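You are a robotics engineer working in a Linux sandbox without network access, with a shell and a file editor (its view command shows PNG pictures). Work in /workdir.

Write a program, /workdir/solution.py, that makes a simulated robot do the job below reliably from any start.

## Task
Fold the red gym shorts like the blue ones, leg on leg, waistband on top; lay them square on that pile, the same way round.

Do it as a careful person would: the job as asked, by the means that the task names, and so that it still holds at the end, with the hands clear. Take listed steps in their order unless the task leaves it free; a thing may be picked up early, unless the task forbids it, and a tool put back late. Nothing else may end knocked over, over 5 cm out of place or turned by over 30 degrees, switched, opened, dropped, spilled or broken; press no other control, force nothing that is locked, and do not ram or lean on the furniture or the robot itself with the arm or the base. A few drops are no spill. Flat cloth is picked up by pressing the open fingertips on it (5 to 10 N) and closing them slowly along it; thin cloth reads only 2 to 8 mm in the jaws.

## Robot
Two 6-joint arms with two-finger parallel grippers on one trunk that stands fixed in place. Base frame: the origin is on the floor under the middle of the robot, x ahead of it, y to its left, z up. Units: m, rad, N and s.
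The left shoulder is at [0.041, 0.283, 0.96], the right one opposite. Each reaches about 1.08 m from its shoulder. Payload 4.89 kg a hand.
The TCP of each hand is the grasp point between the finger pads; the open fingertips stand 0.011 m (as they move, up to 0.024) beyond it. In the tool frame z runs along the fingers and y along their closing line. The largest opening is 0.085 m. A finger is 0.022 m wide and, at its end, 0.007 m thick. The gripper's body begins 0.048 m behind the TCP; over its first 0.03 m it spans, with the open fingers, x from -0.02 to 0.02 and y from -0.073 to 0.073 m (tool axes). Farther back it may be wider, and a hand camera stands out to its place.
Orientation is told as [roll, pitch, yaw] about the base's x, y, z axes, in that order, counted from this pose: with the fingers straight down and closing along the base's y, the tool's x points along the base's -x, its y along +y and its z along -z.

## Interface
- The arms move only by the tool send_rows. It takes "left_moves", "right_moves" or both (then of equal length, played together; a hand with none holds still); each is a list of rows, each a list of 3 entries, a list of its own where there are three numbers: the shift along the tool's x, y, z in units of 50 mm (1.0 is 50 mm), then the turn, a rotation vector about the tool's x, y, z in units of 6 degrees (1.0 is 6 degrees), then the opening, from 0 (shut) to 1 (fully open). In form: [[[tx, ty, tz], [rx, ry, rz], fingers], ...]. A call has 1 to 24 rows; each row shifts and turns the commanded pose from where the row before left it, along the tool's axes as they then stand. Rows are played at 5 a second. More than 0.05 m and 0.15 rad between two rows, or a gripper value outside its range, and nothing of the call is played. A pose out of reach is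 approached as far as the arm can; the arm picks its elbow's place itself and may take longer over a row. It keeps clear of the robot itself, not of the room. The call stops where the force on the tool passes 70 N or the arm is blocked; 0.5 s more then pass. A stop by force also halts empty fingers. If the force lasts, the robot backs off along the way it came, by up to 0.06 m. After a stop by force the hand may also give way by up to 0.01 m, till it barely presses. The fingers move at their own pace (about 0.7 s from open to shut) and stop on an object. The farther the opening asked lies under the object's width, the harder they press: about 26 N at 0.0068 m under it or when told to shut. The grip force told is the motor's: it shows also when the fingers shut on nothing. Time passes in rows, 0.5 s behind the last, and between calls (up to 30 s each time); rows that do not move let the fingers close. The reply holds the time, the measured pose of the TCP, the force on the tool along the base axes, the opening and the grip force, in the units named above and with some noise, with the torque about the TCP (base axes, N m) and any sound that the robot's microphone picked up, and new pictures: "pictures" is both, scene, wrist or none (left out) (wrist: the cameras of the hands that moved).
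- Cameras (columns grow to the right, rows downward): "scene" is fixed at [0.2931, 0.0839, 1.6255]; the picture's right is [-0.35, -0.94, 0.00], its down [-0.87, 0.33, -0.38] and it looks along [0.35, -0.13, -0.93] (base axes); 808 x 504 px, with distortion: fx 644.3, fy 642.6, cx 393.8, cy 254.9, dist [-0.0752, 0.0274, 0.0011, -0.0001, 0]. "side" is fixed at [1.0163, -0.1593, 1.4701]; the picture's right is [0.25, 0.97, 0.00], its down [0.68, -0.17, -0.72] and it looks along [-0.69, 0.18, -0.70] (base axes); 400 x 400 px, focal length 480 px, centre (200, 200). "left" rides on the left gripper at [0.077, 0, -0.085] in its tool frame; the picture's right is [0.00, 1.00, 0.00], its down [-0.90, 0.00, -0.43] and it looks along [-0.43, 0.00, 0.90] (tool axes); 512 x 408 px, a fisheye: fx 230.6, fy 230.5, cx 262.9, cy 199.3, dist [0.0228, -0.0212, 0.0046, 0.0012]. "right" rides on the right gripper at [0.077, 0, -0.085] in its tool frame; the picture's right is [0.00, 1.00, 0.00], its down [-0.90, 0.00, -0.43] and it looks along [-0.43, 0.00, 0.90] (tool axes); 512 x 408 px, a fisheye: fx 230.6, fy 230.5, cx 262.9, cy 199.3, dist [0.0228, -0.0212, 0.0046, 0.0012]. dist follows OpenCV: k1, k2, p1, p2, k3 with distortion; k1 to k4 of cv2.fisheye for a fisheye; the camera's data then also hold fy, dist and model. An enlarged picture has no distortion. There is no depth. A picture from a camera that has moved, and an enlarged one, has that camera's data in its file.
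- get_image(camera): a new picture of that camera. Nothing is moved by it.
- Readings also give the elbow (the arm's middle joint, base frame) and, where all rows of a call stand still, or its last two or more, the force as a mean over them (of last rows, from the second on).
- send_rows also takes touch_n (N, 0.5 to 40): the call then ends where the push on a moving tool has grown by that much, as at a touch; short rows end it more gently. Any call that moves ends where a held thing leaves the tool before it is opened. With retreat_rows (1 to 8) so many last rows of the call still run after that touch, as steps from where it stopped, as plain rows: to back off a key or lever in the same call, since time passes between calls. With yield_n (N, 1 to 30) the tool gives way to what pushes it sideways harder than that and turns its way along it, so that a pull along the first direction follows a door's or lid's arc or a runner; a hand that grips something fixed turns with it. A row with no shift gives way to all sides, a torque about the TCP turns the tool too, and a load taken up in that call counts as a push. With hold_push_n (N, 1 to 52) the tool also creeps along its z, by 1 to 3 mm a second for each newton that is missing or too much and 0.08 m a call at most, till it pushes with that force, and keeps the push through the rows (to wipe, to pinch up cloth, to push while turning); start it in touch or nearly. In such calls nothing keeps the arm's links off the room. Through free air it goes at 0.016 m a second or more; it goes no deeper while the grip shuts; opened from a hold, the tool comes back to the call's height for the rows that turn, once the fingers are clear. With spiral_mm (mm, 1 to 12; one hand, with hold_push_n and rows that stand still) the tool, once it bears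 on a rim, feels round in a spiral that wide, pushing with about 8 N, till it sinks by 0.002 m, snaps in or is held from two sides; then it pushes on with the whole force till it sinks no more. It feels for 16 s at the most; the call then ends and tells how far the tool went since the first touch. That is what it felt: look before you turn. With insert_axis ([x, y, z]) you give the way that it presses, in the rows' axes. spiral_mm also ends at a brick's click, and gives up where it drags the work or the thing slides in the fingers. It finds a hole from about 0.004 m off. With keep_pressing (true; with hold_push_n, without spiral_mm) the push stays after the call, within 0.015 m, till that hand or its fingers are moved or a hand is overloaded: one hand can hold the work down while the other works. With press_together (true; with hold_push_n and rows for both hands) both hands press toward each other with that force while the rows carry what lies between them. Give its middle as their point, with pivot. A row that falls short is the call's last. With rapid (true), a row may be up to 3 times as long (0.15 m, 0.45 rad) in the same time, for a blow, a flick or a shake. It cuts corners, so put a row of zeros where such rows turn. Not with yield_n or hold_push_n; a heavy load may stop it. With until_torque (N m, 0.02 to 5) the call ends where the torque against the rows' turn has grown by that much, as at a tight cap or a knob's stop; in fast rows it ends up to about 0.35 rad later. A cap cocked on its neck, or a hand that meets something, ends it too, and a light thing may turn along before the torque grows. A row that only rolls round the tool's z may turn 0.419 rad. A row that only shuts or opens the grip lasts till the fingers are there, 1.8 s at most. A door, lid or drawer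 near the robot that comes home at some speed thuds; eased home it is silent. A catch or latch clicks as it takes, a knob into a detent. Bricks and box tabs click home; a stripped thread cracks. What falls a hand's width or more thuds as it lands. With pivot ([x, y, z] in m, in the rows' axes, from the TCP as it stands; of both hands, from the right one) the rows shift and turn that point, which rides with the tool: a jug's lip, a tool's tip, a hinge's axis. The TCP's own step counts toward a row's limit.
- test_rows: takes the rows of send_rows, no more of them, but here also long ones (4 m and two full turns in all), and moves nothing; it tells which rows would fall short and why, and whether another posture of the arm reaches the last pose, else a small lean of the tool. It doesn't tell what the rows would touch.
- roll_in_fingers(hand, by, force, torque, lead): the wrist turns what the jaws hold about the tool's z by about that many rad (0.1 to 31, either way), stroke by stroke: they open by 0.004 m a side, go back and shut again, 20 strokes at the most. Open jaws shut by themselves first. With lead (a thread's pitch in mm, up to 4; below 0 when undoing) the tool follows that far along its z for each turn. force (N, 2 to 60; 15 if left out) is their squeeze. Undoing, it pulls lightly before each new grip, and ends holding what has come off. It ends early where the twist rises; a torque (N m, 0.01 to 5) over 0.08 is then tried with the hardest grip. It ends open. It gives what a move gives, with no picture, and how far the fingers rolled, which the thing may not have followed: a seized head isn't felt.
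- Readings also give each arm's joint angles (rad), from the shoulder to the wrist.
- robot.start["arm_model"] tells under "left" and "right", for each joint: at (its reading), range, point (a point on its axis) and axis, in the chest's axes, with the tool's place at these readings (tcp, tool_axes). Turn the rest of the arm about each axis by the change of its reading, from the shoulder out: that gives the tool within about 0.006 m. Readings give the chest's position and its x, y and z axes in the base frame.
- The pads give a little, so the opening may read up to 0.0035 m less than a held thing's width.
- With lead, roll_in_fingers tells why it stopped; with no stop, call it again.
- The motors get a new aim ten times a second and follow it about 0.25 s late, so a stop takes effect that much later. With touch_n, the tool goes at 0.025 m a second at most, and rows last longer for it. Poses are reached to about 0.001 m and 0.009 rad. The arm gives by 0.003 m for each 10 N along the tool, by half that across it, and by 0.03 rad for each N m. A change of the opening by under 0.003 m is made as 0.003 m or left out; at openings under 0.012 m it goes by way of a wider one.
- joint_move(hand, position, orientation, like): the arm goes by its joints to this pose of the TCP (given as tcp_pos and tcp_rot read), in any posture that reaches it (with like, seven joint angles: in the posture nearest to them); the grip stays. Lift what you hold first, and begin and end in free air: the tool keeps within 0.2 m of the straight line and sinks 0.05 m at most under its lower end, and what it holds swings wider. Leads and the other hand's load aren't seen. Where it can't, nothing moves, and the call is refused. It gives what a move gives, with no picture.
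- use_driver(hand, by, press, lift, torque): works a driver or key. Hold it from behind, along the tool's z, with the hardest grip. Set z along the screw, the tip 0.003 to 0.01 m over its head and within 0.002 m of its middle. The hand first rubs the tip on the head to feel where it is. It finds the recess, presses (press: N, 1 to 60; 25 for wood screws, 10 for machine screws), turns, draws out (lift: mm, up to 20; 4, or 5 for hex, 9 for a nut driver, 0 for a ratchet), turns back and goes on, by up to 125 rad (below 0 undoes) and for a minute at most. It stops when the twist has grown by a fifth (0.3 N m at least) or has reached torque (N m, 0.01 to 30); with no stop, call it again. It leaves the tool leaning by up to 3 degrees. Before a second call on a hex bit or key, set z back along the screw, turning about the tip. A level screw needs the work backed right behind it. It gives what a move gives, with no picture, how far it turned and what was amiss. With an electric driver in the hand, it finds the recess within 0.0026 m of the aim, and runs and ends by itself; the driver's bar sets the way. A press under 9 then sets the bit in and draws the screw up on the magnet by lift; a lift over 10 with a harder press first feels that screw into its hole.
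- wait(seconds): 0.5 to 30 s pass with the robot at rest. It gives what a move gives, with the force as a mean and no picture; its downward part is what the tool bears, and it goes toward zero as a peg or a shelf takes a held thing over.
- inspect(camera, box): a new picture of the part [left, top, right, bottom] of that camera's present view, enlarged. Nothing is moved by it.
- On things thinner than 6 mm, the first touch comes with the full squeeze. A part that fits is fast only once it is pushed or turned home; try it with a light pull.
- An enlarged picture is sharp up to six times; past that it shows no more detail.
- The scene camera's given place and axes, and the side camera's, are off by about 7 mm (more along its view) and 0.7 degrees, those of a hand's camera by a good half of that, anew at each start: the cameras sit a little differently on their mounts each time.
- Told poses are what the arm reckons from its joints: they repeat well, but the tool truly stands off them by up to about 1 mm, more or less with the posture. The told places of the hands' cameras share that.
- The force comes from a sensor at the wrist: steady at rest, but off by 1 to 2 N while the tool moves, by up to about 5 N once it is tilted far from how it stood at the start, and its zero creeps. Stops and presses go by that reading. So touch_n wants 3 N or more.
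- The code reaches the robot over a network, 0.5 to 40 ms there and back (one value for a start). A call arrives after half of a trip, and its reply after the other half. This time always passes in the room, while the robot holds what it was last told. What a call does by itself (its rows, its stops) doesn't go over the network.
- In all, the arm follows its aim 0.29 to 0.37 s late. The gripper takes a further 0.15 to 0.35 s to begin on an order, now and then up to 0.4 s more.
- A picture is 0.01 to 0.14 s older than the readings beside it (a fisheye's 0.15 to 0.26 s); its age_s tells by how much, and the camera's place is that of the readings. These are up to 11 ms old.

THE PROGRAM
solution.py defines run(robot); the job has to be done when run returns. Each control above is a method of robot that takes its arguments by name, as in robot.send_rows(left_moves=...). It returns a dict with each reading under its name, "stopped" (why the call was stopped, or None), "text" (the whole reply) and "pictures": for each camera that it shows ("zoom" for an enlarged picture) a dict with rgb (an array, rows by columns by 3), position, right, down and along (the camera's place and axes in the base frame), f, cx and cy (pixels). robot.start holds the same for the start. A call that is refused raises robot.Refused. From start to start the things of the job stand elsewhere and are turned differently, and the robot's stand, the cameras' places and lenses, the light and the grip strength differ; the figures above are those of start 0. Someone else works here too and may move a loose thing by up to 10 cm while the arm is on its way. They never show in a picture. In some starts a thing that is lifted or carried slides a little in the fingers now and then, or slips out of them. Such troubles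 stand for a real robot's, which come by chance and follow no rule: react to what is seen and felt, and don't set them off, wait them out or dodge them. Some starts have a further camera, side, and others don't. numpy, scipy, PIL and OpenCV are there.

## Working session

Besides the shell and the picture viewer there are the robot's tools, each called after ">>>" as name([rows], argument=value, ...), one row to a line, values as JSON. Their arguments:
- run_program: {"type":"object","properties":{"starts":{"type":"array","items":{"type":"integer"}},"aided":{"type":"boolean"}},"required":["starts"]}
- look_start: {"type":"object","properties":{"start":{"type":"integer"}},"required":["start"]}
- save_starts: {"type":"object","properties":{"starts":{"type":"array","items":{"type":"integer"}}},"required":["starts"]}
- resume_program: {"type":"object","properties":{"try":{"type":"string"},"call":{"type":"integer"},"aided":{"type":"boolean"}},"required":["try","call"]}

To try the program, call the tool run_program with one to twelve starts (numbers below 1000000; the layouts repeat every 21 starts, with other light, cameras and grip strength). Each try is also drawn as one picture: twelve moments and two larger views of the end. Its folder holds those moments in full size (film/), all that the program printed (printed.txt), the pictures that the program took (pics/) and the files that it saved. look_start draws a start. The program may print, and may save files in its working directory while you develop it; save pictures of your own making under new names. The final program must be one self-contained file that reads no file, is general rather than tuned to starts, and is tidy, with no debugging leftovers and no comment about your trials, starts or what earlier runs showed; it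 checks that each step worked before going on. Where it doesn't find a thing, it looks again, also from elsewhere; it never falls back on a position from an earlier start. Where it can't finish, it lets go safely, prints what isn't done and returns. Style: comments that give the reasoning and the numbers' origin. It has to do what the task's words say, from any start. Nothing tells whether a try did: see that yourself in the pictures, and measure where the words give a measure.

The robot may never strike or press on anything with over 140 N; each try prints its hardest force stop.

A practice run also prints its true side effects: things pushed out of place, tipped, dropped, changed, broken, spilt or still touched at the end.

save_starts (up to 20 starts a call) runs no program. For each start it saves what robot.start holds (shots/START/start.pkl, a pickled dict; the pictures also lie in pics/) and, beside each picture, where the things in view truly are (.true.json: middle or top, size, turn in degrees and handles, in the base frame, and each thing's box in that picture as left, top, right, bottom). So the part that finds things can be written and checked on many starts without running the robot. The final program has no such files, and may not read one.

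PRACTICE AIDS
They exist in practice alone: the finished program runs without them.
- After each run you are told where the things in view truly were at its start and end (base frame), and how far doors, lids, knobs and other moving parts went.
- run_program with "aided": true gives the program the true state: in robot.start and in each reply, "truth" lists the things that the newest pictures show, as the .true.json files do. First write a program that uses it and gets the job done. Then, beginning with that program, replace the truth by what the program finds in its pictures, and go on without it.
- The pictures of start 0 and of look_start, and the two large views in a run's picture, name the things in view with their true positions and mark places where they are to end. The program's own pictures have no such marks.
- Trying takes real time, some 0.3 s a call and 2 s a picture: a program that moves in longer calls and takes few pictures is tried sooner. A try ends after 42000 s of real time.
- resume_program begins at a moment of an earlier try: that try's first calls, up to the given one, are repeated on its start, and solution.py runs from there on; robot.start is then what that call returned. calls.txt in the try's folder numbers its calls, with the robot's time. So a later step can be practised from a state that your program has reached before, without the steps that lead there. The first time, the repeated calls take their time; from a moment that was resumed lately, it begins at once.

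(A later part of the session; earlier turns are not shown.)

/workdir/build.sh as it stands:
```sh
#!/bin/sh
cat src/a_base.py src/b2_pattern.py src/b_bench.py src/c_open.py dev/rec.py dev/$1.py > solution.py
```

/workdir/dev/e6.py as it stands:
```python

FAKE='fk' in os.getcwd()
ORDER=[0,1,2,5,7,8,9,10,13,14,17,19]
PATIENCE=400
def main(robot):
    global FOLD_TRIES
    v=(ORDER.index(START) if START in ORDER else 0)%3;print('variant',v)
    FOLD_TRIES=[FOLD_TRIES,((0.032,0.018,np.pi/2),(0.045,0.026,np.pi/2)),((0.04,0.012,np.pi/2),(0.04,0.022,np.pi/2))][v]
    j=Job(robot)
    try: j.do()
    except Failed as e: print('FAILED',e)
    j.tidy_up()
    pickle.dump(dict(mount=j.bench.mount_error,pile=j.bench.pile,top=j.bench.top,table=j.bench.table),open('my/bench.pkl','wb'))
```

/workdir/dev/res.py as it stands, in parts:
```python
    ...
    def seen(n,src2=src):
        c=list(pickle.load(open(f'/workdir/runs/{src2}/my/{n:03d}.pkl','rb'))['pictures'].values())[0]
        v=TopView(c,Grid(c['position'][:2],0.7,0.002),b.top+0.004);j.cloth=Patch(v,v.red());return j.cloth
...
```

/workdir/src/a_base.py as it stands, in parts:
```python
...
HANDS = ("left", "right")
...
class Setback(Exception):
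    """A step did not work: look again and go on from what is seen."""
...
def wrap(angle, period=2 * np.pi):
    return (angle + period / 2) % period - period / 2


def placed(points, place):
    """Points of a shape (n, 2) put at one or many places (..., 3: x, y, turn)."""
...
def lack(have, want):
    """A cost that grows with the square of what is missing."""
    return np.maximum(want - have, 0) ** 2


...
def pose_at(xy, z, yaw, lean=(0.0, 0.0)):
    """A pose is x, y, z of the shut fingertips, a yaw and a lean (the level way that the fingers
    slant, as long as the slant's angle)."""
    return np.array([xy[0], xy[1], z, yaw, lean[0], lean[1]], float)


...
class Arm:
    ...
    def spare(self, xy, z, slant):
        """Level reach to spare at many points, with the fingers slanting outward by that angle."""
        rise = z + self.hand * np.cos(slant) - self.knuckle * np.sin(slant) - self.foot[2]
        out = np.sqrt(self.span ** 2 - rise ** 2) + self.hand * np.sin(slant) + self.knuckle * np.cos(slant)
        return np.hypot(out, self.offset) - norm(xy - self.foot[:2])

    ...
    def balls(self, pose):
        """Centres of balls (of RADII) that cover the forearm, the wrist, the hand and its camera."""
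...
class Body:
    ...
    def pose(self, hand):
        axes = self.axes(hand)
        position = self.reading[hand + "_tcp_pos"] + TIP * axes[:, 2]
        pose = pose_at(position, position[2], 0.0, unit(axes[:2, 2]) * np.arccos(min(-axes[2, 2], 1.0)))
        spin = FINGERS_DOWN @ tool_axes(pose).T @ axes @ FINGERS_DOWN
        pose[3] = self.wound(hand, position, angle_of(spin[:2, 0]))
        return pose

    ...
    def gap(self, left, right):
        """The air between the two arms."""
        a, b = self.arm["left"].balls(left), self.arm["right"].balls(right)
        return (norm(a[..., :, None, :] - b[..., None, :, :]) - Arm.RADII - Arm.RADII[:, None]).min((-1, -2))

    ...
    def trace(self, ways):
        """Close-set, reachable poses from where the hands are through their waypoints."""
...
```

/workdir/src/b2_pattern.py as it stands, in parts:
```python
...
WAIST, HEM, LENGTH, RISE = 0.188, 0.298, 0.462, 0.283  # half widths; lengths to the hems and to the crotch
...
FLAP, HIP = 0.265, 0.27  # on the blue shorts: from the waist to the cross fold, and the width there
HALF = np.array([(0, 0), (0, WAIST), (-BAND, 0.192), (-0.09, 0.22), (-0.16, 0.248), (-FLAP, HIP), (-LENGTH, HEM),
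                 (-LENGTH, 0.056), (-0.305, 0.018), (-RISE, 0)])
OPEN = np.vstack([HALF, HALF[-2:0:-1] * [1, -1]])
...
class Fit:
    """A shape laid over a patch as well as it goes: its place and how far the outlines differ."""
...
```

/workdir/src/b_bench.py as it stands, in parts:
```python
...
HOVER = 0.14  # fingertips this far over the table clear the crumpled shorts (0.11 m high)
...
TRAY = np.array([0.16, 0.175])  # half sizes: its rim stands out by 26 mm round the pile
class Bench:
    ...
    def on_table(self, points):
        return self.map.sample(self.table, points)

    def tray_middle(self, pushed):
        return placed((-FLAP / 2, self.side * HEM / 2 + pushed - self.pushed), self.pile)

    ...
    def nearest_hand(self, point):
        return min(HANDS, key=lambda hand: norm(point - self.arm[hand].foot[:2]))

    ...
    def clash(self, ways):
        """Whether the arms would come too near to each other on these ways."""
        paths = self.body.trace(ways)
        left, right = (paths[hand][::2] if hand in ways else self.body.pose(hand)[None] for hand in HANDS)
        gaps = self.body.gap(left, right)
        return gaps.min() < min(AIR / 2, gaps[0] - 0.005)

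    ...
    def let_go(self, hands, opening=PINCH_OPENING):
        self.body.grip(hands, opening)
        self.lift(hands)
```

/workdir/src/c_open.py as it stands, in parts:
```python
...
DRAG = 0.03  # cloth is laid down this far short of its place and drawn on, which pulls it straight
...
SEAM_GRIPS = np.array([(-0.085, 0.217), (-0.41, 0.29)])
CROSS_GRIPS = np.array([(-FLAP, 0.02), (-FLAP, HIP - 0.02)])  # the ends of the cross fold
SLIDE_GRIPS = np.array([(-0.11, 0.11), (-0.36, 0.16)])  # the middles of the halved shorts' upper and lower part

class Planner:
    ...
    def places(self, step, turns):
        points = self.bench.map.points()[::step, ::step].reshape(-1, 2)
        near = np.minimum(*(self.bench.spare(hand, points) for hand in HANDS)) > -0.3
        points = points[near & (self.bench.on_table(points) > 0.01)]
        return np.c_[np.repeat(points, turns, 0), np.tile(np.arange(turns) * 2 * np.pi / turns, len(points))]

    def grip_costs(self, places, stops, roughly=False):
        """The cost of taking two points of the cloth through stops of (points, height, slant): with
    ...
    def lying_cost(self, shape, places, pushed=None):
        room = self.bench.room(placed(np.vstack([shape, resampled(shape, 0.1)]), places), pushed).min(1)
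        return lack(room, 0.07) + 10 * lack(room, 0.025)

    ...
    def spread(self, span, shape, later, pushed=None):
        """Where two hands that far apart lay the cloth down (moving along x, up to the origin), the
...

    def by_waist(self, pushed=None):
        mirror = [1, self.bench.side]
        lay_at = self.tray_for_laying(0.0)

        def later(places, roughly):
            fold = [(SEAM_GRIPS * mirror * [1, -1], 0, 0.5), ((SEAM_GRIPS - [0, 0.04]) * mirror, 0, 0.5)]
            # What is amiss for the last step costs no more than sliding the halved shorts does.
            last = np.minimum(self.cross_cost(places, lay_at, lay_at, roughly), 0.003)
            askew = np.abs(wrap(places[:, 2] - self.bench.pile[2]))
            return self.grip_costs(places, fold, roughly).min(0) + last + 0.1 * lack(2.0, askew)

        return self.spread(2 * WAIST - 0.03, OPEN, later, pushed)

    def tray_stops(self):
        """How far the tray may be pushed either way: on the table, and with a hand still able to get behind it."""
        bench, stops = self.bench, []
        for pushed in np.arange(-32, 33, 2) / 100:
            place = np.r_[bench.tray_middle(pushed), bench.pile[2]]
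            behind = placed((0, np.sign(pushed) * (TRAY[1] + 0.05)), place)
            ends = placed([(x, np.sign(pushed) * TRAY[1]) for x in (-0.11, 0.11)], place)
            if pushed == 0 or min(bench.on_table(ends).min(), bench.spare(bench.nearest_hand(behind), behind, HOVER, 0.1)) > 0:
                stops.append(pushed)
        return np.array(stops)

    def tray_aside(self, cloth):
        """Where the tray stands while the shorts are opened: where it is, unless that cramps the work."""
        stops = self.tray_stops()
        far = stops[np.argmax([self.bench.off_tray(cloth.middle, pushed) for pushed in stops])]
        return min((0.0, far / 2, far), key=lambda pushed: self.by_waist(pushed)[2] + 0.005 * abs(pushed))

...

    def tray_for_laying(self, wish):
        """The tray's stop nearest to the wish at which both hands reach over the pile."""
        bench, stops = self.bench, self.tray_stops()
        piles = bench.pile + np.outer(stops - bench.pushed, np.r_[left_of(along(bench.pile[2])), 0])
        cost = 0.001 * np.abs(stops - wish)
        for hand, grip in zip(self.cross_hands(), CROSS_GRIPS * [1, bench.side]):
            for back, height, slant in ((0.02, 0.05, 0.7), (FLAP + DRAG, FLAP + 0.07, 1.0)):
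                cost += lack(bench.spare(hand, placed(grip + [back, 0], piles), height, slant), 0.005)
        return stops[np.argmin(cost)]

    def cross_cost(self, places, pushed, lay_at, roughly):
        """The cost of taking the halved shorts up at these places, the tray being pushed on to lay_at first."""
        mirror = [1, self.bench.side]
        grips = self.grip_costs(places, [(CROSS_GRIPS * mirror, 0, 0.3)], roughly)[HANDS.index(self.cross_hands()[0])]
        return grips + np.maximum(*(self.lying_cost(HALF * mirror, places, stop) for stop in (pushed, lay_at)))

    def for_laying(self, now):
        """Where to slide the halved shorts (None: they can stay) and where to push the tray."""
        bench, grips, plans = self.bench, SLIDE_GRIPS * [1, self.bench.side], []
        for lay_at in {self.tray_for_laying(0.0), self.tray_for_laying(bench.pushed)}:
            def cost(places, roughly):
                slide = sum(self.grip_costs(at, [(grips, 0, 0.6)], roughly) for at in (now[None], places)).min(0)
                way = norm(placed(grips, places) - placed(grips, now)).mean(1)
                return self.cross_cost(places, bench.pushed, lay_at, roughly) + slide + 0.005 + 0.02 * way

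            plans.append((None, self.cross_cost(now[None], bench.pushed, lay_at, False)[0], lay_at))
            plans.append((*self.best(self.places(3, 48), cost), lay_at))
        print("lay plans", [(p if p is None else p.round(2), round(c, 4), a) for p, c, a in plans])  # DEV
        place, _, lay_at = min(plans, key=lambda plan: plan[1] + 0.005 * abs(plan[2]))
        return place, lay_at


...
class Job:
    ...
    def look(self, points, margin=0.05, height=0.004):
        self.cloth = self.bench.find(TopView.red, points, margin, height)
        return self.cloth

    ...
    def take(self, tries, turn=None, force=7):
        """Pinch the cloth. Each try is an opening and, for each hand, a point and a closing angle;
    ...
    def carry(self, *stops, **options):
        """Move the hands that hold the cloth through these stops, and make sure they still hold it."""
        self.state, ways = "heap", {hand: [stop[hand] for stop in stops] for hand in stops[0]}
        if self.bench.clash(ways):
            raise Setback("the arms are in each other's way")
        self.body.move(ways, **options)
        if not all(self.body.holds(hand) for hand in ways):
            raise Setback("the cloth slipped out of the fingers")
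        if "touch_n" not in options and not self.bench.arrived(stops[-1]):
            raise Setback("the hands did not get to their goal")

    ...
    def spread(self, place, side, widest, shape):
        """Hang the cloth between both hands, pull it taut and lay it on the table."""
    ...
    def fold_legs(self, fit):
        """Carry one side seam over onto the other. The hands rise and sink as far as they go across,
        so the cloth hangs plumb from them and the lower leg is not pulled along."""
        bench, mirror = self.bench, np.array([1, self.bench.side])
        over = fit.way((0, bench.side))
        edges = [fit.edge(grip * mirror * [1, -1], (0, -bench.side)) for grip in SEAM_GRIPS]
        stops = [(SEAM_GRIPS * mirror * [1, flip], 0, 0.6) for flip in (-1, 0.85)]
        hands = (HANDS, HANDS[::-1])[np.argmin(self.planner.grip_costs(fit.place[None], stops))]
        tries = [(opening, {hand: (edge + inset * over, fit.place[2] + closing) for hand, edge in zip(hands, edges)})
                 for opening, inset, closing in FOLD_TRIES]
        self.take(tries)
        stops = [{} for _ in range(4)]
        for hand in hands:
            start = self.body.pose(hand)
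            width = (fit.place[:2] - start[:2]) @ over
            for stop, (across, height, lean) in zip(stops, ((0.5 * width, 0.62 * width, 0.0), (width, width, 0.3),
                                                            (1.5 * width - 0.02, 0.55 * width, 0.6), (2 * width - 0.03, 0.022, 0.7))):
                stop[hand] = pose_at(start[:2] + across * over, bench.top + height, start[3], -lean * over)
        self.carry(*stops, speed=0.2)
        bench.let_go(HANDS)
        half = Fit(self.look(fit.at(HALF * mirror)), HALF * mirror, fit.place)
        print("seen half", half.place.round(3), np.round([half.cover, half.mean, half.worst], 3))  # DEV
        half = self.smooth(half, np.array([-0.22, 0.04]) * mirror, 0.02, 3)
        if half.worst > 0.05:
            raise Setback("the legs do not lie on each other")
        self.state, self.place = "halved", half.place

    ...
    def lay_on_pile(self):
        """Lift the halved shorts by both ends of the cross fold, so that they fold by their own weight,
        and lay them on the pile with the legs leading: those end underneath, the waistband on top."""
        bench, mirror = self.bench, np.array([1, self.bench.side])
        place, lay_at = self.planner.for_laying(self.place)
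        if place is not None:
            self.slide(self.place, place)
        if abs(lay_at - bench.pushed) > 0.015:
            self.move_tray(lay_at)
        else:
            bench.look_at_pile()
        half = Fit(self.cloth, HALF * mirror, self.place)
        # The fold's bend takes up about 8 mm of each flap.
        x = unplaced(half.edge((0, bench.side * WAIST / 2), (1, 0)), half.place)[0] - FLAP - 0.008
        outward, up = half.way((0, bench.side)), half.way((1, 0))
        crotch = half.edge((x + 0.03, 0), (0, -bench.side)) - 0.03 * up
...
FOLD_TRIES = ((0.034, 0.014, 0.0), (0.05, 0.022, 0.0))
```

View /workdir/pics/a.png

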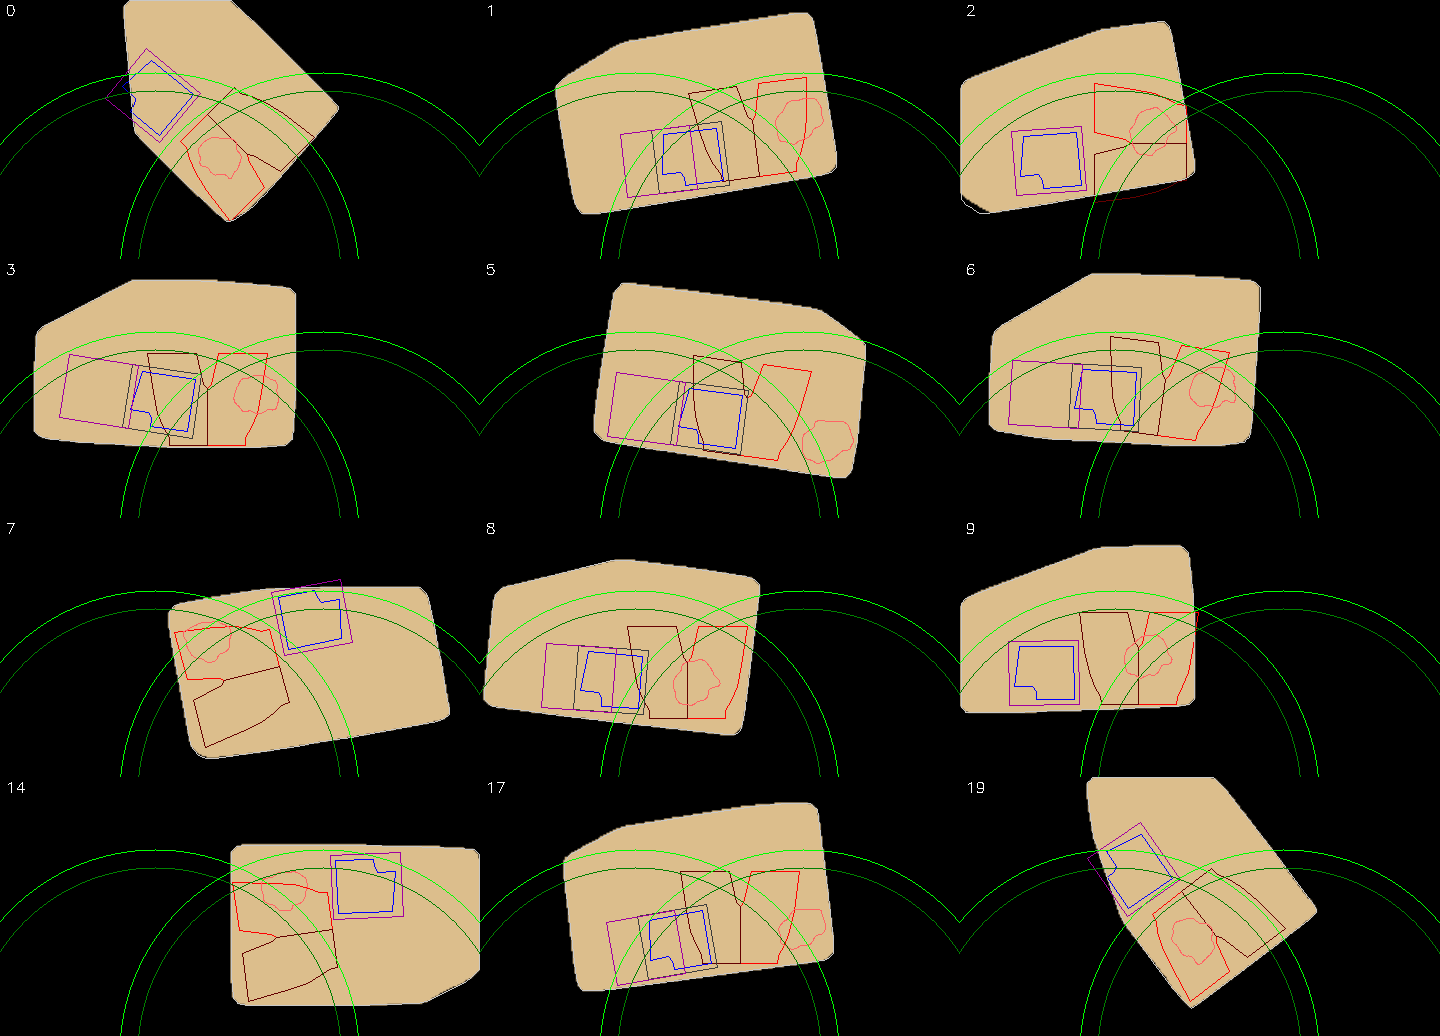

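```bash
cd /workdir && python - <<'E'
p='src/c_open.py';s=open(p).read()
a=s.index("    def by_waist(self, pushed=None):");b=s.index("    def tray_stops(self):")
s=s[:a]+'''    def by_waist(self, pushed=None):
        def later(places, roughly):
            askew = np.abs(wrap(places[:, 2] - self.bench.pile[2]))
            return self.fold_costs(places, pushed, roughly).min((0, 1)) + 0.1 * lack(2.0, askew)

        return self.spread(2 * WAIST - 0.03, OPEN, later, pushed)

    def fold_costs(self, places, pushed=None, roughly=False):
        """The cost of folding the shorts leg on leg at these places, for each of PULLS and either
        order of the hands."""
        mirror, lay_at, costs = [1, self.bench.side], self.tray_for_laying(0.0), []
        first = self.grip_costs(places, [(SEAM_GRIPS * mirror * [1, -1], 0, 0.5)], roughly)
        for pull in PULLS:
            pulled = np.c_[placed((0, -pull * self.bench.side), places), places[:, 2]]
            stops = [(SEAM_GRIPS * [1, 0], 0.25, 0.8), ((SEAM_GRIPS - [0, 0.04]) * mirror, 0, 0.5)]
            # What is amiss for the last step costs no more than sliding the halved shorts does.
            last = np.minimum(self.cross_cost(pulled, lay_at, lay_at, roughly), 0.003)
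            lying = self.lying_cost(HALF * mirror, pulled, pushed)
            costs.append(first + self.grip_costs(pulled, stops, roughly) + 0.3 * lying + last + 0.01 * pull)
        return np.array(costs)

'''+s[b:]
s=s.replace("""SLIDE_GRIPS = np""","""PULLS = (0.0, 0.08, 0.16, 0.24)  # how far the shorts may be drawn aside by that seam before it is folded over
SLIDE_GRIPS = np""")
s=s.replace("def tray_for_laying(self, wish):","def tray_for_laying(self, wish, slant=0.7):")
s=s.replace("""            for back, height, slant in ((0.02, 0.05, 0.7), (FLAP + DRAG, FLAP + 0.07, 1.0)):
                cost += lack(bench.spare(hand, placed(grip + [back, 0], piles), height, slant), 0.005)
""","""            for back, *pose in ((0.02, 0.05, slant), (FLAP + DRAG, FLAP + 0.07, 1.0)):
                cost += lack(bench.spare(hand, placed(grip + [back, 0], piles), *pose), 0.005)
""")
s=s.replace("""        for lay_at in {self.tray_for_laying(0.0), self.tray_for_laying(bench.pushed)}:
""","""        stops = {self.tray_for_laying(wish, slant): extra
                 for wish, slant, extra in ((0.0, 0.95, 0.01), (0.0, 0.7, 0.0), (bench.pushed, 0.7, 0.0))}
        for lay_at in stops:
""")
s=s.replace("plan[1] + 0.005 * abs(plan[2]))","plan[1] + stops[plan[2]] + 0.005 * abs(plan[2]))")
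a=s.index("        stops = [(SEAM_GRIPS * mirror * [1, flip]");b=s.index('        print("seen half"')
s=s[:a]+'''        costs = self.planner.fold_costs(fit.place[None])[..., 0]
        pull, hands = PULLS[np.argmin(costs) // 2], (HANDS, HANDS[::-1])[np.argmin(costs) % 2]
        tries = [(opening, {hand: (edge + inset * over, fit.place[2] + closing) for hand, edge in zip(hands, edges)})
                 for opening, inset, closing in FOLD_TRIES]
        self.take(tries)
        for slant in (0.7, 0.45, 0.2, 0.0):  # the fingers end up pointing back along the cloth, if the other arm allows
            ways = {}
            for hand in hands:
                start = self.body.pose(hand)
                width = (fit.place[:2] - start[:2]) @ over
                way = [(pull, 0.02, 0), (0, 0.025, 0)] if pull else []
                way += [(0.5 * width, 0.62 * width, 0), (width, width, 0.4), (1.5 * width - 0.02, 0.55 * width, 0.85),
                        (2 * width - 0.03, 0.022, 1)]
                ways[hand] = [pose_at(start[:2] + (across - pull) * over, bench.top + height, start[3], -share * slant * over)
                              for across, height, share in way]
            if not bench.clash(ways):
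                break
        print("fold", hands, pull, slant)  # DEV
        self.carry(*(dict(zip(ways, stop)) for stop in zip(*ways.values())), speed=0.2)
        bench.let_go(HANDS)
        place = fit.place - np.r_[pull * over, 0]
        half = Fit(self.look(placed(HALF * mirror, place)), HALF * mirror, place)
'''+s[b:]
s=s.replace("round(c, 4), a) for p, c, a in plans]","float(round(c, 4)), float(a)) for p, c, a in plans]")
open(p,'w').write(s)
E
./build.sh e6
cat > dev/all.sh <<'E'
#!/bin/sh
export HIDE='\|calibrate\|^pile\|variant\|^span\|^seen\|STEP\|flipped'"$H"
python dev/fake.py 0 1 2 3 5 6 7 8 9 > /tmp/f1.txt 2>&1 &
python dev/fake.py 10 11 13 14 15 16 17 18 19 20 > /tmp/f2.txt 2>&1; wait
cat /tmp/f1.txt /tmp/f2.txt | awk '/^==/{delete seen; n=0} /^spread plan/{n++; if(n<=3) next} !seen[$0]++' | sed 's/array//g' | cut -c1-${1:-200}
E
chmod +x dev/all.sh; time dev/all.sh
```

```text
== 0 19.7
spread plan [ 0.918 -0.104  5.76 ] 0.0115 room 0.023
slant,unlevel [(0.6, 0.0), (0.0, -0.0)] spread_by_tail>spread_by_corners>take>pinch
spread plan [0.51  0.136 2.618] 0.0116 room 0.013
fold ('left', 'right') 0.16 0.7
lay plans [(None, 0.0002, 0.06), (([0.44, 0.04, 2.49]), 0.0053, 0.06), (None, 0.0002, 0.08), (([0.44, 0.04, 2.49]), 0.0053, 0.08)]
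push 0.08 cloth off tray 0.109
RES final edges [-0.002 -0.   ] [0.001 0.001] size [0.267 0.3  ] [ 0.001 -0.    -0.   ] [0.994 0.001 0.003]
push 0.0 cloth off tray -0.096
#104 t=189.7 w=20 ti
== 1 25.0
push -0.32 cloth off tray 0.579
slant,unlevel [(0.65, 0.0)] shake_out>trail>take>pinch
spread plan [ 0.99  -0.008  0.131] 0.0 room 0.068
spread plan [ 0.534 -0.008  3.142] 0.0099 room 0.026
fold ('left', 'right') 0.16 0.45
lay plans [(None, 0.2011, 0.0), (([ 0.77, -0.49,  3.93]), 0.0103, 0.0), (None, 0.0018, -0.32), (([ 0.58, -0.2 ,  3.27]), 0.0057, -0.32)]
RES final edges [-0.001 -0.002] [ 0.002 -0.001] size [0.268 0.299] [-0.001  0.    -0.001] [0.997 0.001 0.003]
push 0.0 cloth off tray -0.004
#109 t=201.7 w=25 ti
== 2 16.4
push -0.09 cloth off tray 0.324
spread plan [0.966 0.4   0.   ] 0.0124 room 0.014
spread plan [0.702 0.568 1.963] 0.0229 room 0.007
fold ('left', 'right') 0.24 0.7
lay plans [(None, 0.3412, 0.26), (([0.58, 0.06, 3.14]), 0.0348, 0.26), (None, 0.3004, 0.28), (([0.61, 0.06, 3.14]), 0.0425, 0.28)]
push 0.28 cloth off tray -0.006
slant,unlevel [(0.0, 0.0), (0.35, 0.0)] lay_on_pile>take>pinch
RES final edges [-0.002 -0.002] [ 0.002 -0.002] size [0.269 0.298] [-0.    -0.    -0.001] [0.996 0.001 0.004]
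push 0.0 cloth off tray -0.045
#118 t=222.9 w=16 ti
== 3 22.1
push -0.16 cloth off tray 0.329
spread plan [1.038 0.064 0.   ] 0.0013 room 0.048
spread plan [0.534 0.04  3.142] 0.0096 room 0.026
fold ('left', 'right') 0.24 0.45
lay plans [(None, 0.0018, 0.0), (([ 0.56, -0.2 ,  3.14]), 0.0058, 0.0), (None, 0.0018, -0.06), (([ 0.56, -0.2 ,  3.14]), 0.0058, -0.06)]
push 0.0 cloth off tray 0.127
RES final edges [-0.001 -0.001] [ 0.001 -0.002] size [0.267 0.298] [ 0. -0.  0.] [0.994 0.001 0.004]
#109 t=205.4 w=22 ti
== 5 26.3
push -0.32 cloth off tray 0.609
slant,unlevel [(0.35, 0.0)] shake_out>trail>take>pinch
spread plan [ 0.918 -0.344  0.   ] 0.0 room 0.07
spread plan [ 0.462 -0.104  3.011] 0.0055 room 0.036
fold ('left', 'right') 0.0 0.45
lay plans [(None, 0.2278, 0.0), (([ 0.41, -0.37,  2.88]), 0.0126, 0.0), (None, 0.0012, -0.32), (([ 0.49, -0.13,  3.01]), 0.0058, -0.32)]
RES final edges [-0.001 -0.002] [ 0.001 -0.002] size [0.267 0.298] [-0.     0.    -0.001] [0.995 0.001 0.003]
push 0.0 cloth off tray -0.005
#106 t=199.6 w=26 ti
== 6 22.1
push -0.15 cloth off tray 0.388
spread plan [1.014 0.088 0.   ] 0.0 room 0.07
spread plan [0.558 0.04  3.142] 0.0123 room 0.034
fold ('left', 'right') 0.24 0.45
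lay plans [(None, 0.0012, 0.02), (([ 0.58, -0.18,  3.14]), 0.0057, 0.02), (None, 0.0012, 0.06), (([ 0.58, -0.18,  3.14]), 0.0057, 0.06)]
push 0.06 cloth off tray 0.162
RES final edges [-0.001 -0.001] [ 0.001 -0.002] size [0.267 0.297] [ 0.     0.    -0.001] [0.994 0.001 0.003]
push 0.0 cloth off tray -0.096
#116 t=215.2 w=22 ti
== 7 24.2
spread plan [ 0.438 -0.056  3.403] 0.0042 room 0.019
Going back a step: the arms are in each other's way.
FAILED the shorts would not come out neatly folded
#244 t=450.2 w=24 ti
== 8 21.7
push -0.16 cloth off tray 0.295
spread plan [0.966 0.184 0.   ] 0.0 room 0.072
spread plan [0.462 0.16  3.142] 0.0025 room 0.045
slant,unlevel [(0.4, 0.0), (0.0, 0.0)] fold_legs>take>pinch
fold ('right', 'left') 0.16 0.7
lay plans [(None, 0.0, 0.0), (([ 0.46, -0.01,  3.14]), 0.0052, 0.0), (None, 0.0001, 0.02), (([ 0.46, -0.01,  3.14]), 0.0052, 0.02)]
push 0.02 cloth off tray 0.07
RES final edges [-0.002 -0.002] [ 0.001 -0.001] size [0.268 0.299] [-0.     0.    -0.002] [0.997 0.001 0.003]
push 0.0 cloth off tray -0.095
#115 t=208.7 w=22 ti
== 9 18.7
push -0.05 cloth off tray 0.275
spread plan [0.966 0.352 6.152] 0.0026 room 0.022
spread plan [0.702 0.568 1.963] 0.0243 room 0.007
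fold ('left', 'right') 0.24 0.7
lay plans [(None, 0.3931, 0.26), (([0.51, 0.11, 2.88]), 0.0152, 0.26), (None, 0.3039, 0.3), (([0.53, 0.06, 3.01]), 0.0196, 0.3)]
push 0.3 cloth off tray 0.006
RES final edges [-0.001 -0.002] [ 0.002 -0.   ] size [0.268 0.3  ] [0. 0. 0.] [1.002e+00 1.000e-03 3.000e-03]
push 0.0 cloth off tray -0.025
#121 t=229.0 w=19 ti
== 10 20.5
push -0.13 cloth off tray 0.396
spread plan [0.966 0.16  6.152] 0.0 room 0.086
spread plan [0.486 0.184 3.011] 0.0027 room 0.048
slant,unlevel [(0.5, 0.0), (0.0, -0.0)] fold_legs>take>pinch
fold ('right', 'left') 0.16 0.7
lay plans [(None, 0.0002, 0.02), (([0.46, 0.02, 3.01]), 0.0054, 0.02), (None, 0.0002, 0.04), (([0.46, 0.02, 3.01]), 0.0054, 0.04)]
push 0.04 cloth off tray 0.083
RES final edges [-0.001 -0.001] [ 0. -0.] size [0.267 0.299] [-0.     0.    -0.003] [0.994 0.001 0.004]
push 0.0 cloth off tray -0.095
#116 t=210.6 w=21 ti
== 11 21.5
push -0.16 cloth off tray 0.381
spread plan [0.918 0.208 0.131] 0.0 room 0.092
spread plan [0.438 0.184 3.142] 0.0017 room 0.062
fold ('right', 'left') 0.16 0.7
lay plans [(None, 0.0001, 0.0), (([0.44, 0.02, 3.14]), 0.0052, 0.0), (None, 0.0, -0.08), (([0.44, 0.02, 3.14]), 0.0052, -0.08)]
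push 0.0 cloth off tray 0.061
RES final edges [-0.002 -0.002] [ 0.001 -0.002] size [0.268 0.298] [ 0. -0.  0.] [0.995 0.001 0.003]
#109 t=199.6 w=21 ti
== 13 20.5
push -0.16 cloth off tray 0.381
spread plan [0.942 0.184 0.131] 0.0 room 0.067
spread plan [0.462 0.16  3.142] 0.0027 room 0.042
slant,unlevel [(0.4, 0.0), (0.0, 0.0)] fold_legs>take>pinch
fold ('right', 'left') 0.16 0.7
lay plans [(None, 0.0001, 0.0), (([ 0.46, -0.01,  3.14]), 0.0052, 0.0), (None, 0.0, -0.06), (([ 0.46, -0.01,  3.14]), 0.0052, -0.06)]
push 0.0 cloth off tray 0.058
RES final edges [-0.002 -0.002] [ 0.002 -0.001] size [0.269 0.298] [-0. -0. -0.] [0.998 0.001 0.004]
#109 t=204.2 w=21 ti
== 14 34.3
slant,unlevel [(0.45, -0.0)] shake_out>trail>take>pinch
spread plan [ 0.438 -0.296  3.403] 0.0024 room 0.036
spread plan [ 0.678 -0.464  4.843] 0.0102 room 0.011
Going back a step: the arms are in each other's way.
FAILED the shorts would not come out neatly folded
#222 t=442.4 w=34 ti
== 15 23.5
push -0.16 cloth off tray 0.488
spread plan [0.99  0.088 0.   ] 0.0 room 0.07
spread plan [0.51  0.184 3.011] 0.0049 room 0.035
slant,unlevel [(0.6, -0.0), (0.0, 0.0)] fold_legs>take>pinch
fold ('right', 'left') 0.16 0.7
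lay plans [(None, 0.0008, 0.0), (([ 0.51, -0.03,  3.14]), 0.0056, 0.0), (None, 0.0007, -0.06), (([ 0.51, -0.01,  3.14]), 0.0055, -0.06)]
push 0.0 cloth off tray 0.042
RES final edges [-0.001 -0.002] [0.001 0.   ] size [0.267 0.3  ] [0. 0. 0.] [0.998 0.001 0.004]
#111 t=208.0 w=24 ti
== 16 21.9
push -0.16 cloth off tray 0.457
spread plan [0.894 0.136 0.   ] 0.0 room 0.083
spread plan [0.438 0.136 3.142] 0.0016 room 0.068
slant,unlevel [(0.35, -0.0), (0.0, -0.0)] fold_legs>take>pinch
fold ('right', 'left') 0.16 0.7
lay plans [(None, 0.0, 0.0), (([ 0.44, -0.03,  3.14]), 0.0052, 0.0), (None, 0.0, 0.04), (([ 0.44, -0.03,  3.14]), 0.0052, 0.04)]
push 0.04 cloth off tray 0.106
RES final edges [-0.002 -0.001] [ 0.001 -0.001] size [0.268 0.299] [-0.001  0.    -0.001] [0.996 0.001 0.003]
push 0.0 cloth off tray -0.095
#117 t=215.7 w=22 ti
== 17 26.5
push -0.32 cloth off tray 0.642
spread plan [ 0.99  -0.128  0.131] 0.0 room 0.086
spread plan [ 0.51  -0.008  3.142] 0.0071 room 0.034
fold ('left', 'right') 0.16 0.45
lay plans [(None, 0.0537, 0.0), (([ 0.56, -0.3 ,  3.27]), 0.0073, 0.0), (None, 0.0012, -0.32), (([ 0.53, -0.2 ,  3.27]), 0.0056, -0.32)]
RES final edges [-0.001 -0.   ] [ 0.001 -0.002] size [0.267 0.297] [0.    0.    0.001] [0.993 0.001 0.004]
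push 0.0 cloth off tray -0.004
#109 t=201.3 w=26 ti
== 18 22.2
push -0.16 cloth off tray 0.289
spread plan [0.99  0.136 0.   ] 0.0 room 0.064
spread plan [0.534 0.184 3.011] 0.0076 room 0.043
slant,unlevel [(0.7, -0.0), (0.0, 0.0)] fold_legs>take>pinch
fold ('right', 'left') 0.16 0.7
WARN slack -0.007 gap 0.032 low -0.008 fold_legs>carry
WARN slack 0.000 gap 0.026 low 0.022 fold_legs>carry
lay plans [(None, 0.0006, 0.0), (([0.53, 0.02, 3.01]), 0.0055, 0.0), (None, 0.0013, 0.02), (([ 0.53, -0.01,  3.01]), 0.0058, 0.02)]
push 0.02 cloth off tray 0.033
RES final edges [-0.001 -0.001] [ 0.002 -0.001] size [0.268 0.298] [-0.    -0.    -0.001] [0.994 0.001 0.004]
push 0.0 cloth off tray -0.096
#116 t=211.2 w=22 ti
== 19 33.8
spread plan [0.918 0.016 0.524] 0.0049 room 0.031
spread plan [0.894 0.064 0.654] 0.0054 room 0.04
fold ('left', 'right') 0.08 0.7
lay plans [(None, 0.1858, 0.02), (([0.58, 0.16, 1.57]), 0.0074, 0.02)]
WARN slack -0.015 gap 0.938 low -0.004 lay_on_pile>move_tray>push_tray
WARN slack -0.027 gap 0.964 low -0.055 lay_on_pile>move_tray>push_tray
WARN slack -0.021 gap 0.925 low -0.046 lay_on_pile>move_tray>push_tray
push 0.02 cloth off tray 0.075
Going back a step: the arms are in each other's way.
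spread plan [ 0.918 -0.008  0.524] 0.0051 room 0.025
spread plan [0.894 0.064 0.654] 0.0064 room 0.029
lay plans [(None, 0.1861, 0.02), (([0.58, 0.16, 1.57]), 0.0074, 0.02)]
spread plan [0.894 0.064 0.654] 0.0063 room 0.029
FAILED the shorts would not come out neatly folded
push 0.0 cloth off tray 0.05
#222 t=421.3 w=34 ti
== 20 25.6
push -0.32 cloth off tray 0.523
spread plan [ 1.014 -0.032  0.   ] 0.0 room 0.094
spread plan [ 0.534 -0.032  3.142] 0.0082 room 0.045
fold ('left', 'right') 0.16 0.45
lay plans [(None, 0.1452, 0.0), (([ 0.56, -0.42,  3.4 ]), 0.0096, 0.0), (None, 0.0004, -0.3), (([ 0.53, -0.2 ,  3.14]), 0.0055, -0.3)]
push -0.3 cloth off tray 0.197
RES final edges [-0.001 -0.002] [ 0.002 -0.002] size [0.268 0.298] [-0.001  0.001 -0.002] [0.997 0.001 0.004]
push 0.0 cloth off tray -0.024
#118 t=212.6 w=26 ti
real	4m11.104s
user	7m7.156s
sys	0m15.538s
```

```bash
cd /workdir && python - <<'E'
p='src/c_open.py';s=open(p).read()
a=s.index("        bench, stops = self.bench, []");b=s.index("    def tray_aside(")
s=s[:a]+'''        bench, stops = self.bench, []
        for pushed in np.arange(-32, 33, 2) / 100:
            home, place = (np.r_[bench.tray_middle(at), bench.pile[2]] for at in (0.0, pushed))
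            way = np.sign(pushed)
            behind = placed((0, -way * (TRAY[1] + 0.05)), home), placed((0, way * (TRAY[1] + 0.05)), place)
            reach = min(bench.spare(bench.nearest_hand(point), point, HOVER, 0.1) for point in behind)
            support = bench.on_table(placed([(x, way * TRAY[1]) for x in (-0.11, 0.11)], place)).min()
            if pushed == 0 or min(reach, support) > 0:
                stops.append(pushed)
        return np.array(stops)

'''+s[b:]
a=s.index("        stops = {self.tray_for_laying(wish, slant): extra");b=s.index("        for lay_at in stops:")
s=s[:a]+'''        easy, strained = self.tray_for_laying(0.0), self.tray_for_laying(0.0, 0.95)
        stops = {strained: 0.1 * abs(easy - strained), easy: 0.0, self.tray_for_laying(bench.pushed): 0.0}
'''+s[b:]
s=s.replace("plan[1] + stops[plan[2]] + 0.005 * abs(plan[2]))","plan[1] + stops[plan[2]] + 0.003 * (plan[2] != 0))")
s=s.replace("if abs(lay_at - bench.pushed) > 0.015:","if abs(lay_at - bench.pushed) > 0.022:")
s=s.replace('''            raise Setback("the arms are in each other's way")''','''            P = self.body.trace(ways); print("CLASH", [x.name for x in __import__("traceback").extract_stack()[-4:]], *[p[::6].round(2) for p in P.values()], len(P) == 2 and self.body.gap(**P)[::6].round(3))  # DEV
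            raise Setback("the arms are in each other's way")''')
open(p,'w').write(s)
p='src/b_bench.py';s=open(p).read()
s=s.replace('''        """Whether the arms would come too near to each other on these ways."""
        paths = self.body.trace(ways)
''','''        """Whether on these ways the arms would come too near to each other, or a slanted hand's
        knuckles or camera to the table."""
        paths = self.body.trace(ways)
        if min(self.arm[hand].balls(path[1:])[:, -3:, 2].min() for hand, path in paths.items()) < self.top + 0.027:
            return True
''')
open(p,'w').write(s)
E
./build.sh e6; sed -i 's/^PATIENCE=400/PATIENCE=220 if FAKE else 400/' dev/e6.py; ./build.sh e6
export HIDE='\|calibrate\|^pile\|variant\|^span\|^seen\|STEP\|flipped'; (python dev/fake.py 7 | head -40 > /tmp/f1.txt & python dev/fake.py 19 | head -40 > /tmp/f2.txt; wait; python dev/fake.py 14 | head -36; cat /tmp/f1.txt /tmp/f2.txt)
```

```text
== 14 23.9
spread plan [ 0.678 -0.464  4.843] 0.0102 room 0.011
spread plan [ 0.678 -0.464  4.843] 0.0102 room 0.011
spread plan [ 0.678 -0.464  4.843] 0.0102 room 0.011
slant,unlevel [(0.45, -0.0)] shake_out>trail>take>pinch
spread plan [ 0.438 -0.296  3.403] 0.0024 room 0.036
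spread plan [ 0.438 -0.296  3.403] 0.0024 room 0.036
spread plan [ 0.678 -0.464  4.843] 0.0102 room 0.011
CLASH ['spread_by_waist', 'spread', 'lay', 'carry'] [[ 0.43 -0.    1.24  0.13  0.    0.  ]
 [ 0.43 -0.03  1.2   0.13  0.    0.  ]
 [ 0.44 -0.06  1.15  0.13  0.    0.  ]
 [ 0.46 -0.21  1.    0.13  0.23  0.03]
 [ 0.48 -0.37  0.84  0.13  0.    0.  ]
 [ 0.49 -0.44  0.78  0.13  0.08 -0.16]
 [ 0.49 -0.46  0.77  0.13  0.11 -0.22]] [[ 0.8   0.05  1.24  0.13  0.4   0.25]
 [ 0.8   0.02  1.2   0.13  0.29  0.18]
 [ 0.81 -0.02  1.15  0.13  0.18  0.1 ]
 [ 0.83 -0.16  1.    0.13 -0.14 -0.02]
 [ 0.85 -0.33  0.84  0.13 -0.38 -0.05]
 [ 0.86 -0.39  0.78  0.13 -0.39 -0.05]
 [ 0.86 -0.41  0.77  0.13  0.    0.  ]] [ 0.084  0.095  0.098  0.041 -0.058 -0.038  0.045]
Going back a step: the arms are in each other's way.
spread plan [ 0.438 -0.296  3.403] 0.0024 room 0.036
spread plan [ 0.678 -0.464  4.843] 0.0102 room 0.011
CLASH ['spread_by_waist', 'spread', 'lay', 'carry'] [[ 0.43 -0.    1.24  0.13  0.    0.  ]
 [ 0.43 -0.03  1.2   0.13  0.    0.  ]
 [ 0.44 -0.06  1.15  0.13  0.    0.  ]
 [ 0.46 -0.21  1.    0.13  0.23  0.03]
 [ 0.48 -0.37  0.84  0.13  0.    0.  ]
 [ 0.49 -0.44  0.78  0.13  0.08 -0.16]
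 [ 0.49 -0.46  0.77  0.13  0.11 -0.22]] [[ 0.8   0.05  1.24  0.13  0.4   0.25]
 [ 0.8   0.02  1.2   0.13  0.29  0.18]
 [ 0.81 -0.02  1.15  0.13  0.18  0.1 ]
 [ 0.83 -0.16  1.    0.13 -0.14 -0.02]
 [ 0.85 -0.33  0.84  0.13 -0.38 -0.05]
 [ 0.86 -0.39  0.78  0.13 -0.39 -0.05]
== 7 19.5
spread plan [ 0.702 -0.2    4.974] 0.0043 room 0.025
spread plan [ 0.702 -0.2    4.974] 0.0043 room 0.025
spread plan [ 0.702 -0.2    4.974] 0.0043 room 0.025
spread plan [ 0.438 -0.056  3.403] 0.0042 room 0.019
CLASH ['shake_out', 'spread', 'hang', 'carry'] [[ 0.93  0.2   1.05 -0.37  0.19 -0.05]
 [ 0.93  0.2   1.16 -0.37  0.38 -0.1 ]
 [ 0.93  0.2   1.24 -0.32  0.52 -0.13]
 [ 0.93  0.2   1.24 -0.18  0.52 -0.13]
 [ 0.93  0.2   1.24 -0.03  0.52 -0.13]
 [ 0.93  0.21  1.24  0.12  0.51 -0.13]
 [ 0.93  0.2   1.24  0.27  0.5  -0.12]
 [ 0.92  0.2   1.24  0.42  0.48 -0.12]
 [ 0.91  0.2   1.24  0.57  0.47 -0.12]
 [ 0.91  0.19  1.24  0.72  0.46 -0.12]
 [ 0.9   0.18  1.24  0.87  0.44 -0.12]
 [ 0.89  0.17  1.24  1.02  0.43 -0.13]] [[ 0.75  0.13  0.76 -0.79  0.    0.  ]
 [ 0.75  0.13  1.05 -0.79  0.12  0.09]
 [ 0.75  0.13  1.24 -0.74  0.39  0.3 ]
 [ 0.77  0.1   1.24 -0.6   0.39  0.29]
 [ 0.78  0.08  1.24 -0.45  0.4   0.28]
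 [ 0.8   0.06  1.24 -0.3   0.41  0.27]
 [ 0.82  0.04  1.24 -0.15  0.43  0.27]
 [ 0.84  0.03  1.24  0.    0.46  0.27]
 [ 0.86  0.01  1.24  0.15  0.5   0.27]
 [ 0.88  0.    1.24  0.3   0.54  0.28]
 [ 0.9  -0.01  1.24  0.45  0.59  0.29]
 [ 0.92 -0.02  1.24  0.6   0.64  0.3 ]] [0.091 0.019 0.047 0.071 0.075 0.078 0.077 0.078 0.079 0.078 0.08  0.08 ]
Going back a step: the arms are in each other's way.
spread plan [ 0.438 -0.056  3.403] 0.0042 room 0.019
CLASH ['shake_out', 'spread', 'hang', 'carry'] [[ 0.93  0.2   1.05 -0.4   0.19 -0.05]
 [ 0.93  0.2   1.16 -0.4   0.38 -0.1 ]
 [ 0.93  0.2   1.24 -0.35  0.52 -0.13]
 [ 0.93  0.2   1.24 -0.2   0.52 -0.13]
 [ 0.93  0.2   1.24 -0.05  0.52 -0.13]
 [ 0.93  0.21  1.24  0.1   0.51 -0.13]
 [ 0.93  0.2   1.24  0.24  0.5  -0.12]
 [ 0.92  0.2   1.24  0.39  0.48 -0.12]
 [ 0.91  0.2   1.24  0.54  0.47 -0.12]
 [ 0.91  0.19  1.24  0.69  0.46 -0.12]
== 19 22.1
spread plan [0.894 0.064 0.654] 0.0054 room 0.04
spread plan [0.894 0.064 0.654] 0.0054 room 0.04
spread plan [0.894 0.064 0.654] 0.0054 room 0.04
spread plan [0.918 0.016 0.524] 0.0049 room 0.031
spread plan [0.918 0.016 0.524] 0.0049 room 0.031
spread plan [0.894 0.064 0.654] 0.0054 room 0.04
fold ('left', 'right') 0.08 0.7
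lay plans [(None, 0.185, 0.0), (array([0.61, 0.18, 1.44]), 0.0074, 0.0)]
CLASH ['step', 'lay_on_pile', 'hang', 'carry'] [[ 0.82 -0.12  0.76 -0.13  0.1  -0.01]
 [ 0.82 -0.12  0.95 -0.13  0.17 -0.1 ]
 [ 0.83 -0.1   1.08 -0.1   0.28 -0.19]
 [ 0.85 -0.03  1.08 -0.03  0.24 -0.14]
 [ 0.87  0.03  1.08  0.04  0.21 -0.1 ]
 [ 0.88  0.1   1.08  0.11  0.19 -0.07]
 [ 0.9   0.16  1.08  0.19  0.17 -0.05]
 [ 0.91  0.22  1.08  0.26  0.17 -0.04]
 [ 0.93  0.29  1.08  0.33  0.18 -0.03]
 [ 0.94  0.35  1.08  0.41  0.2  -0.02]
 [ 0.96  0.42  1.08  0.48  0.23 -0.  ]
 [ 0.97  0.48  1.08  0.55  0.28  0.02]] [[ 0.59 -0.09  0.76 -0.13  0.2  -0.03]
 [ 0.59 -0.09  0.95 -0.13  0.23 -0.03]
 [ 0.59 -0.07  1.08 -0.1   0.33 -0.03]
 [ 0.61 -0.02  1.08 -0.03  0.27 -0.01]
 [ 0.63  0.02  1.08  0.04  0.23  0.01]
 [ 0.65  0.07  1.08  0.11  0.21  0.02]
 [ 0.66  0.12  1.08  0.19  0.2   0.04]
 [ 0.68  0.16  1.08  0.26  0.07  0.07]
 [ 0.7   0.21  1.08  0.33  0.18  0.18]
 [ 0.72  0.26  1.08  0.41  0.29  0.29]
 [ 0.74  0.31  1.08  0.48  0.4   0.43]
 [ 0.77  0.35  1.08  0.55  0.55  0.6 ]] [0.048 0.045 0.045 0.045 0.045 0.045 0.045 0.025 0.062 0.089 0.115 0.113]
Going back a step: the arms are in each other's way.
spread plan [0.918 0.016 0.524] 0.0049 room 0.031
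FAILED the shorts would not come out neatly folded
#121 t=232.7 w=22 ticut: write error: Broken pipe
cut: write error: Broken pipe
```

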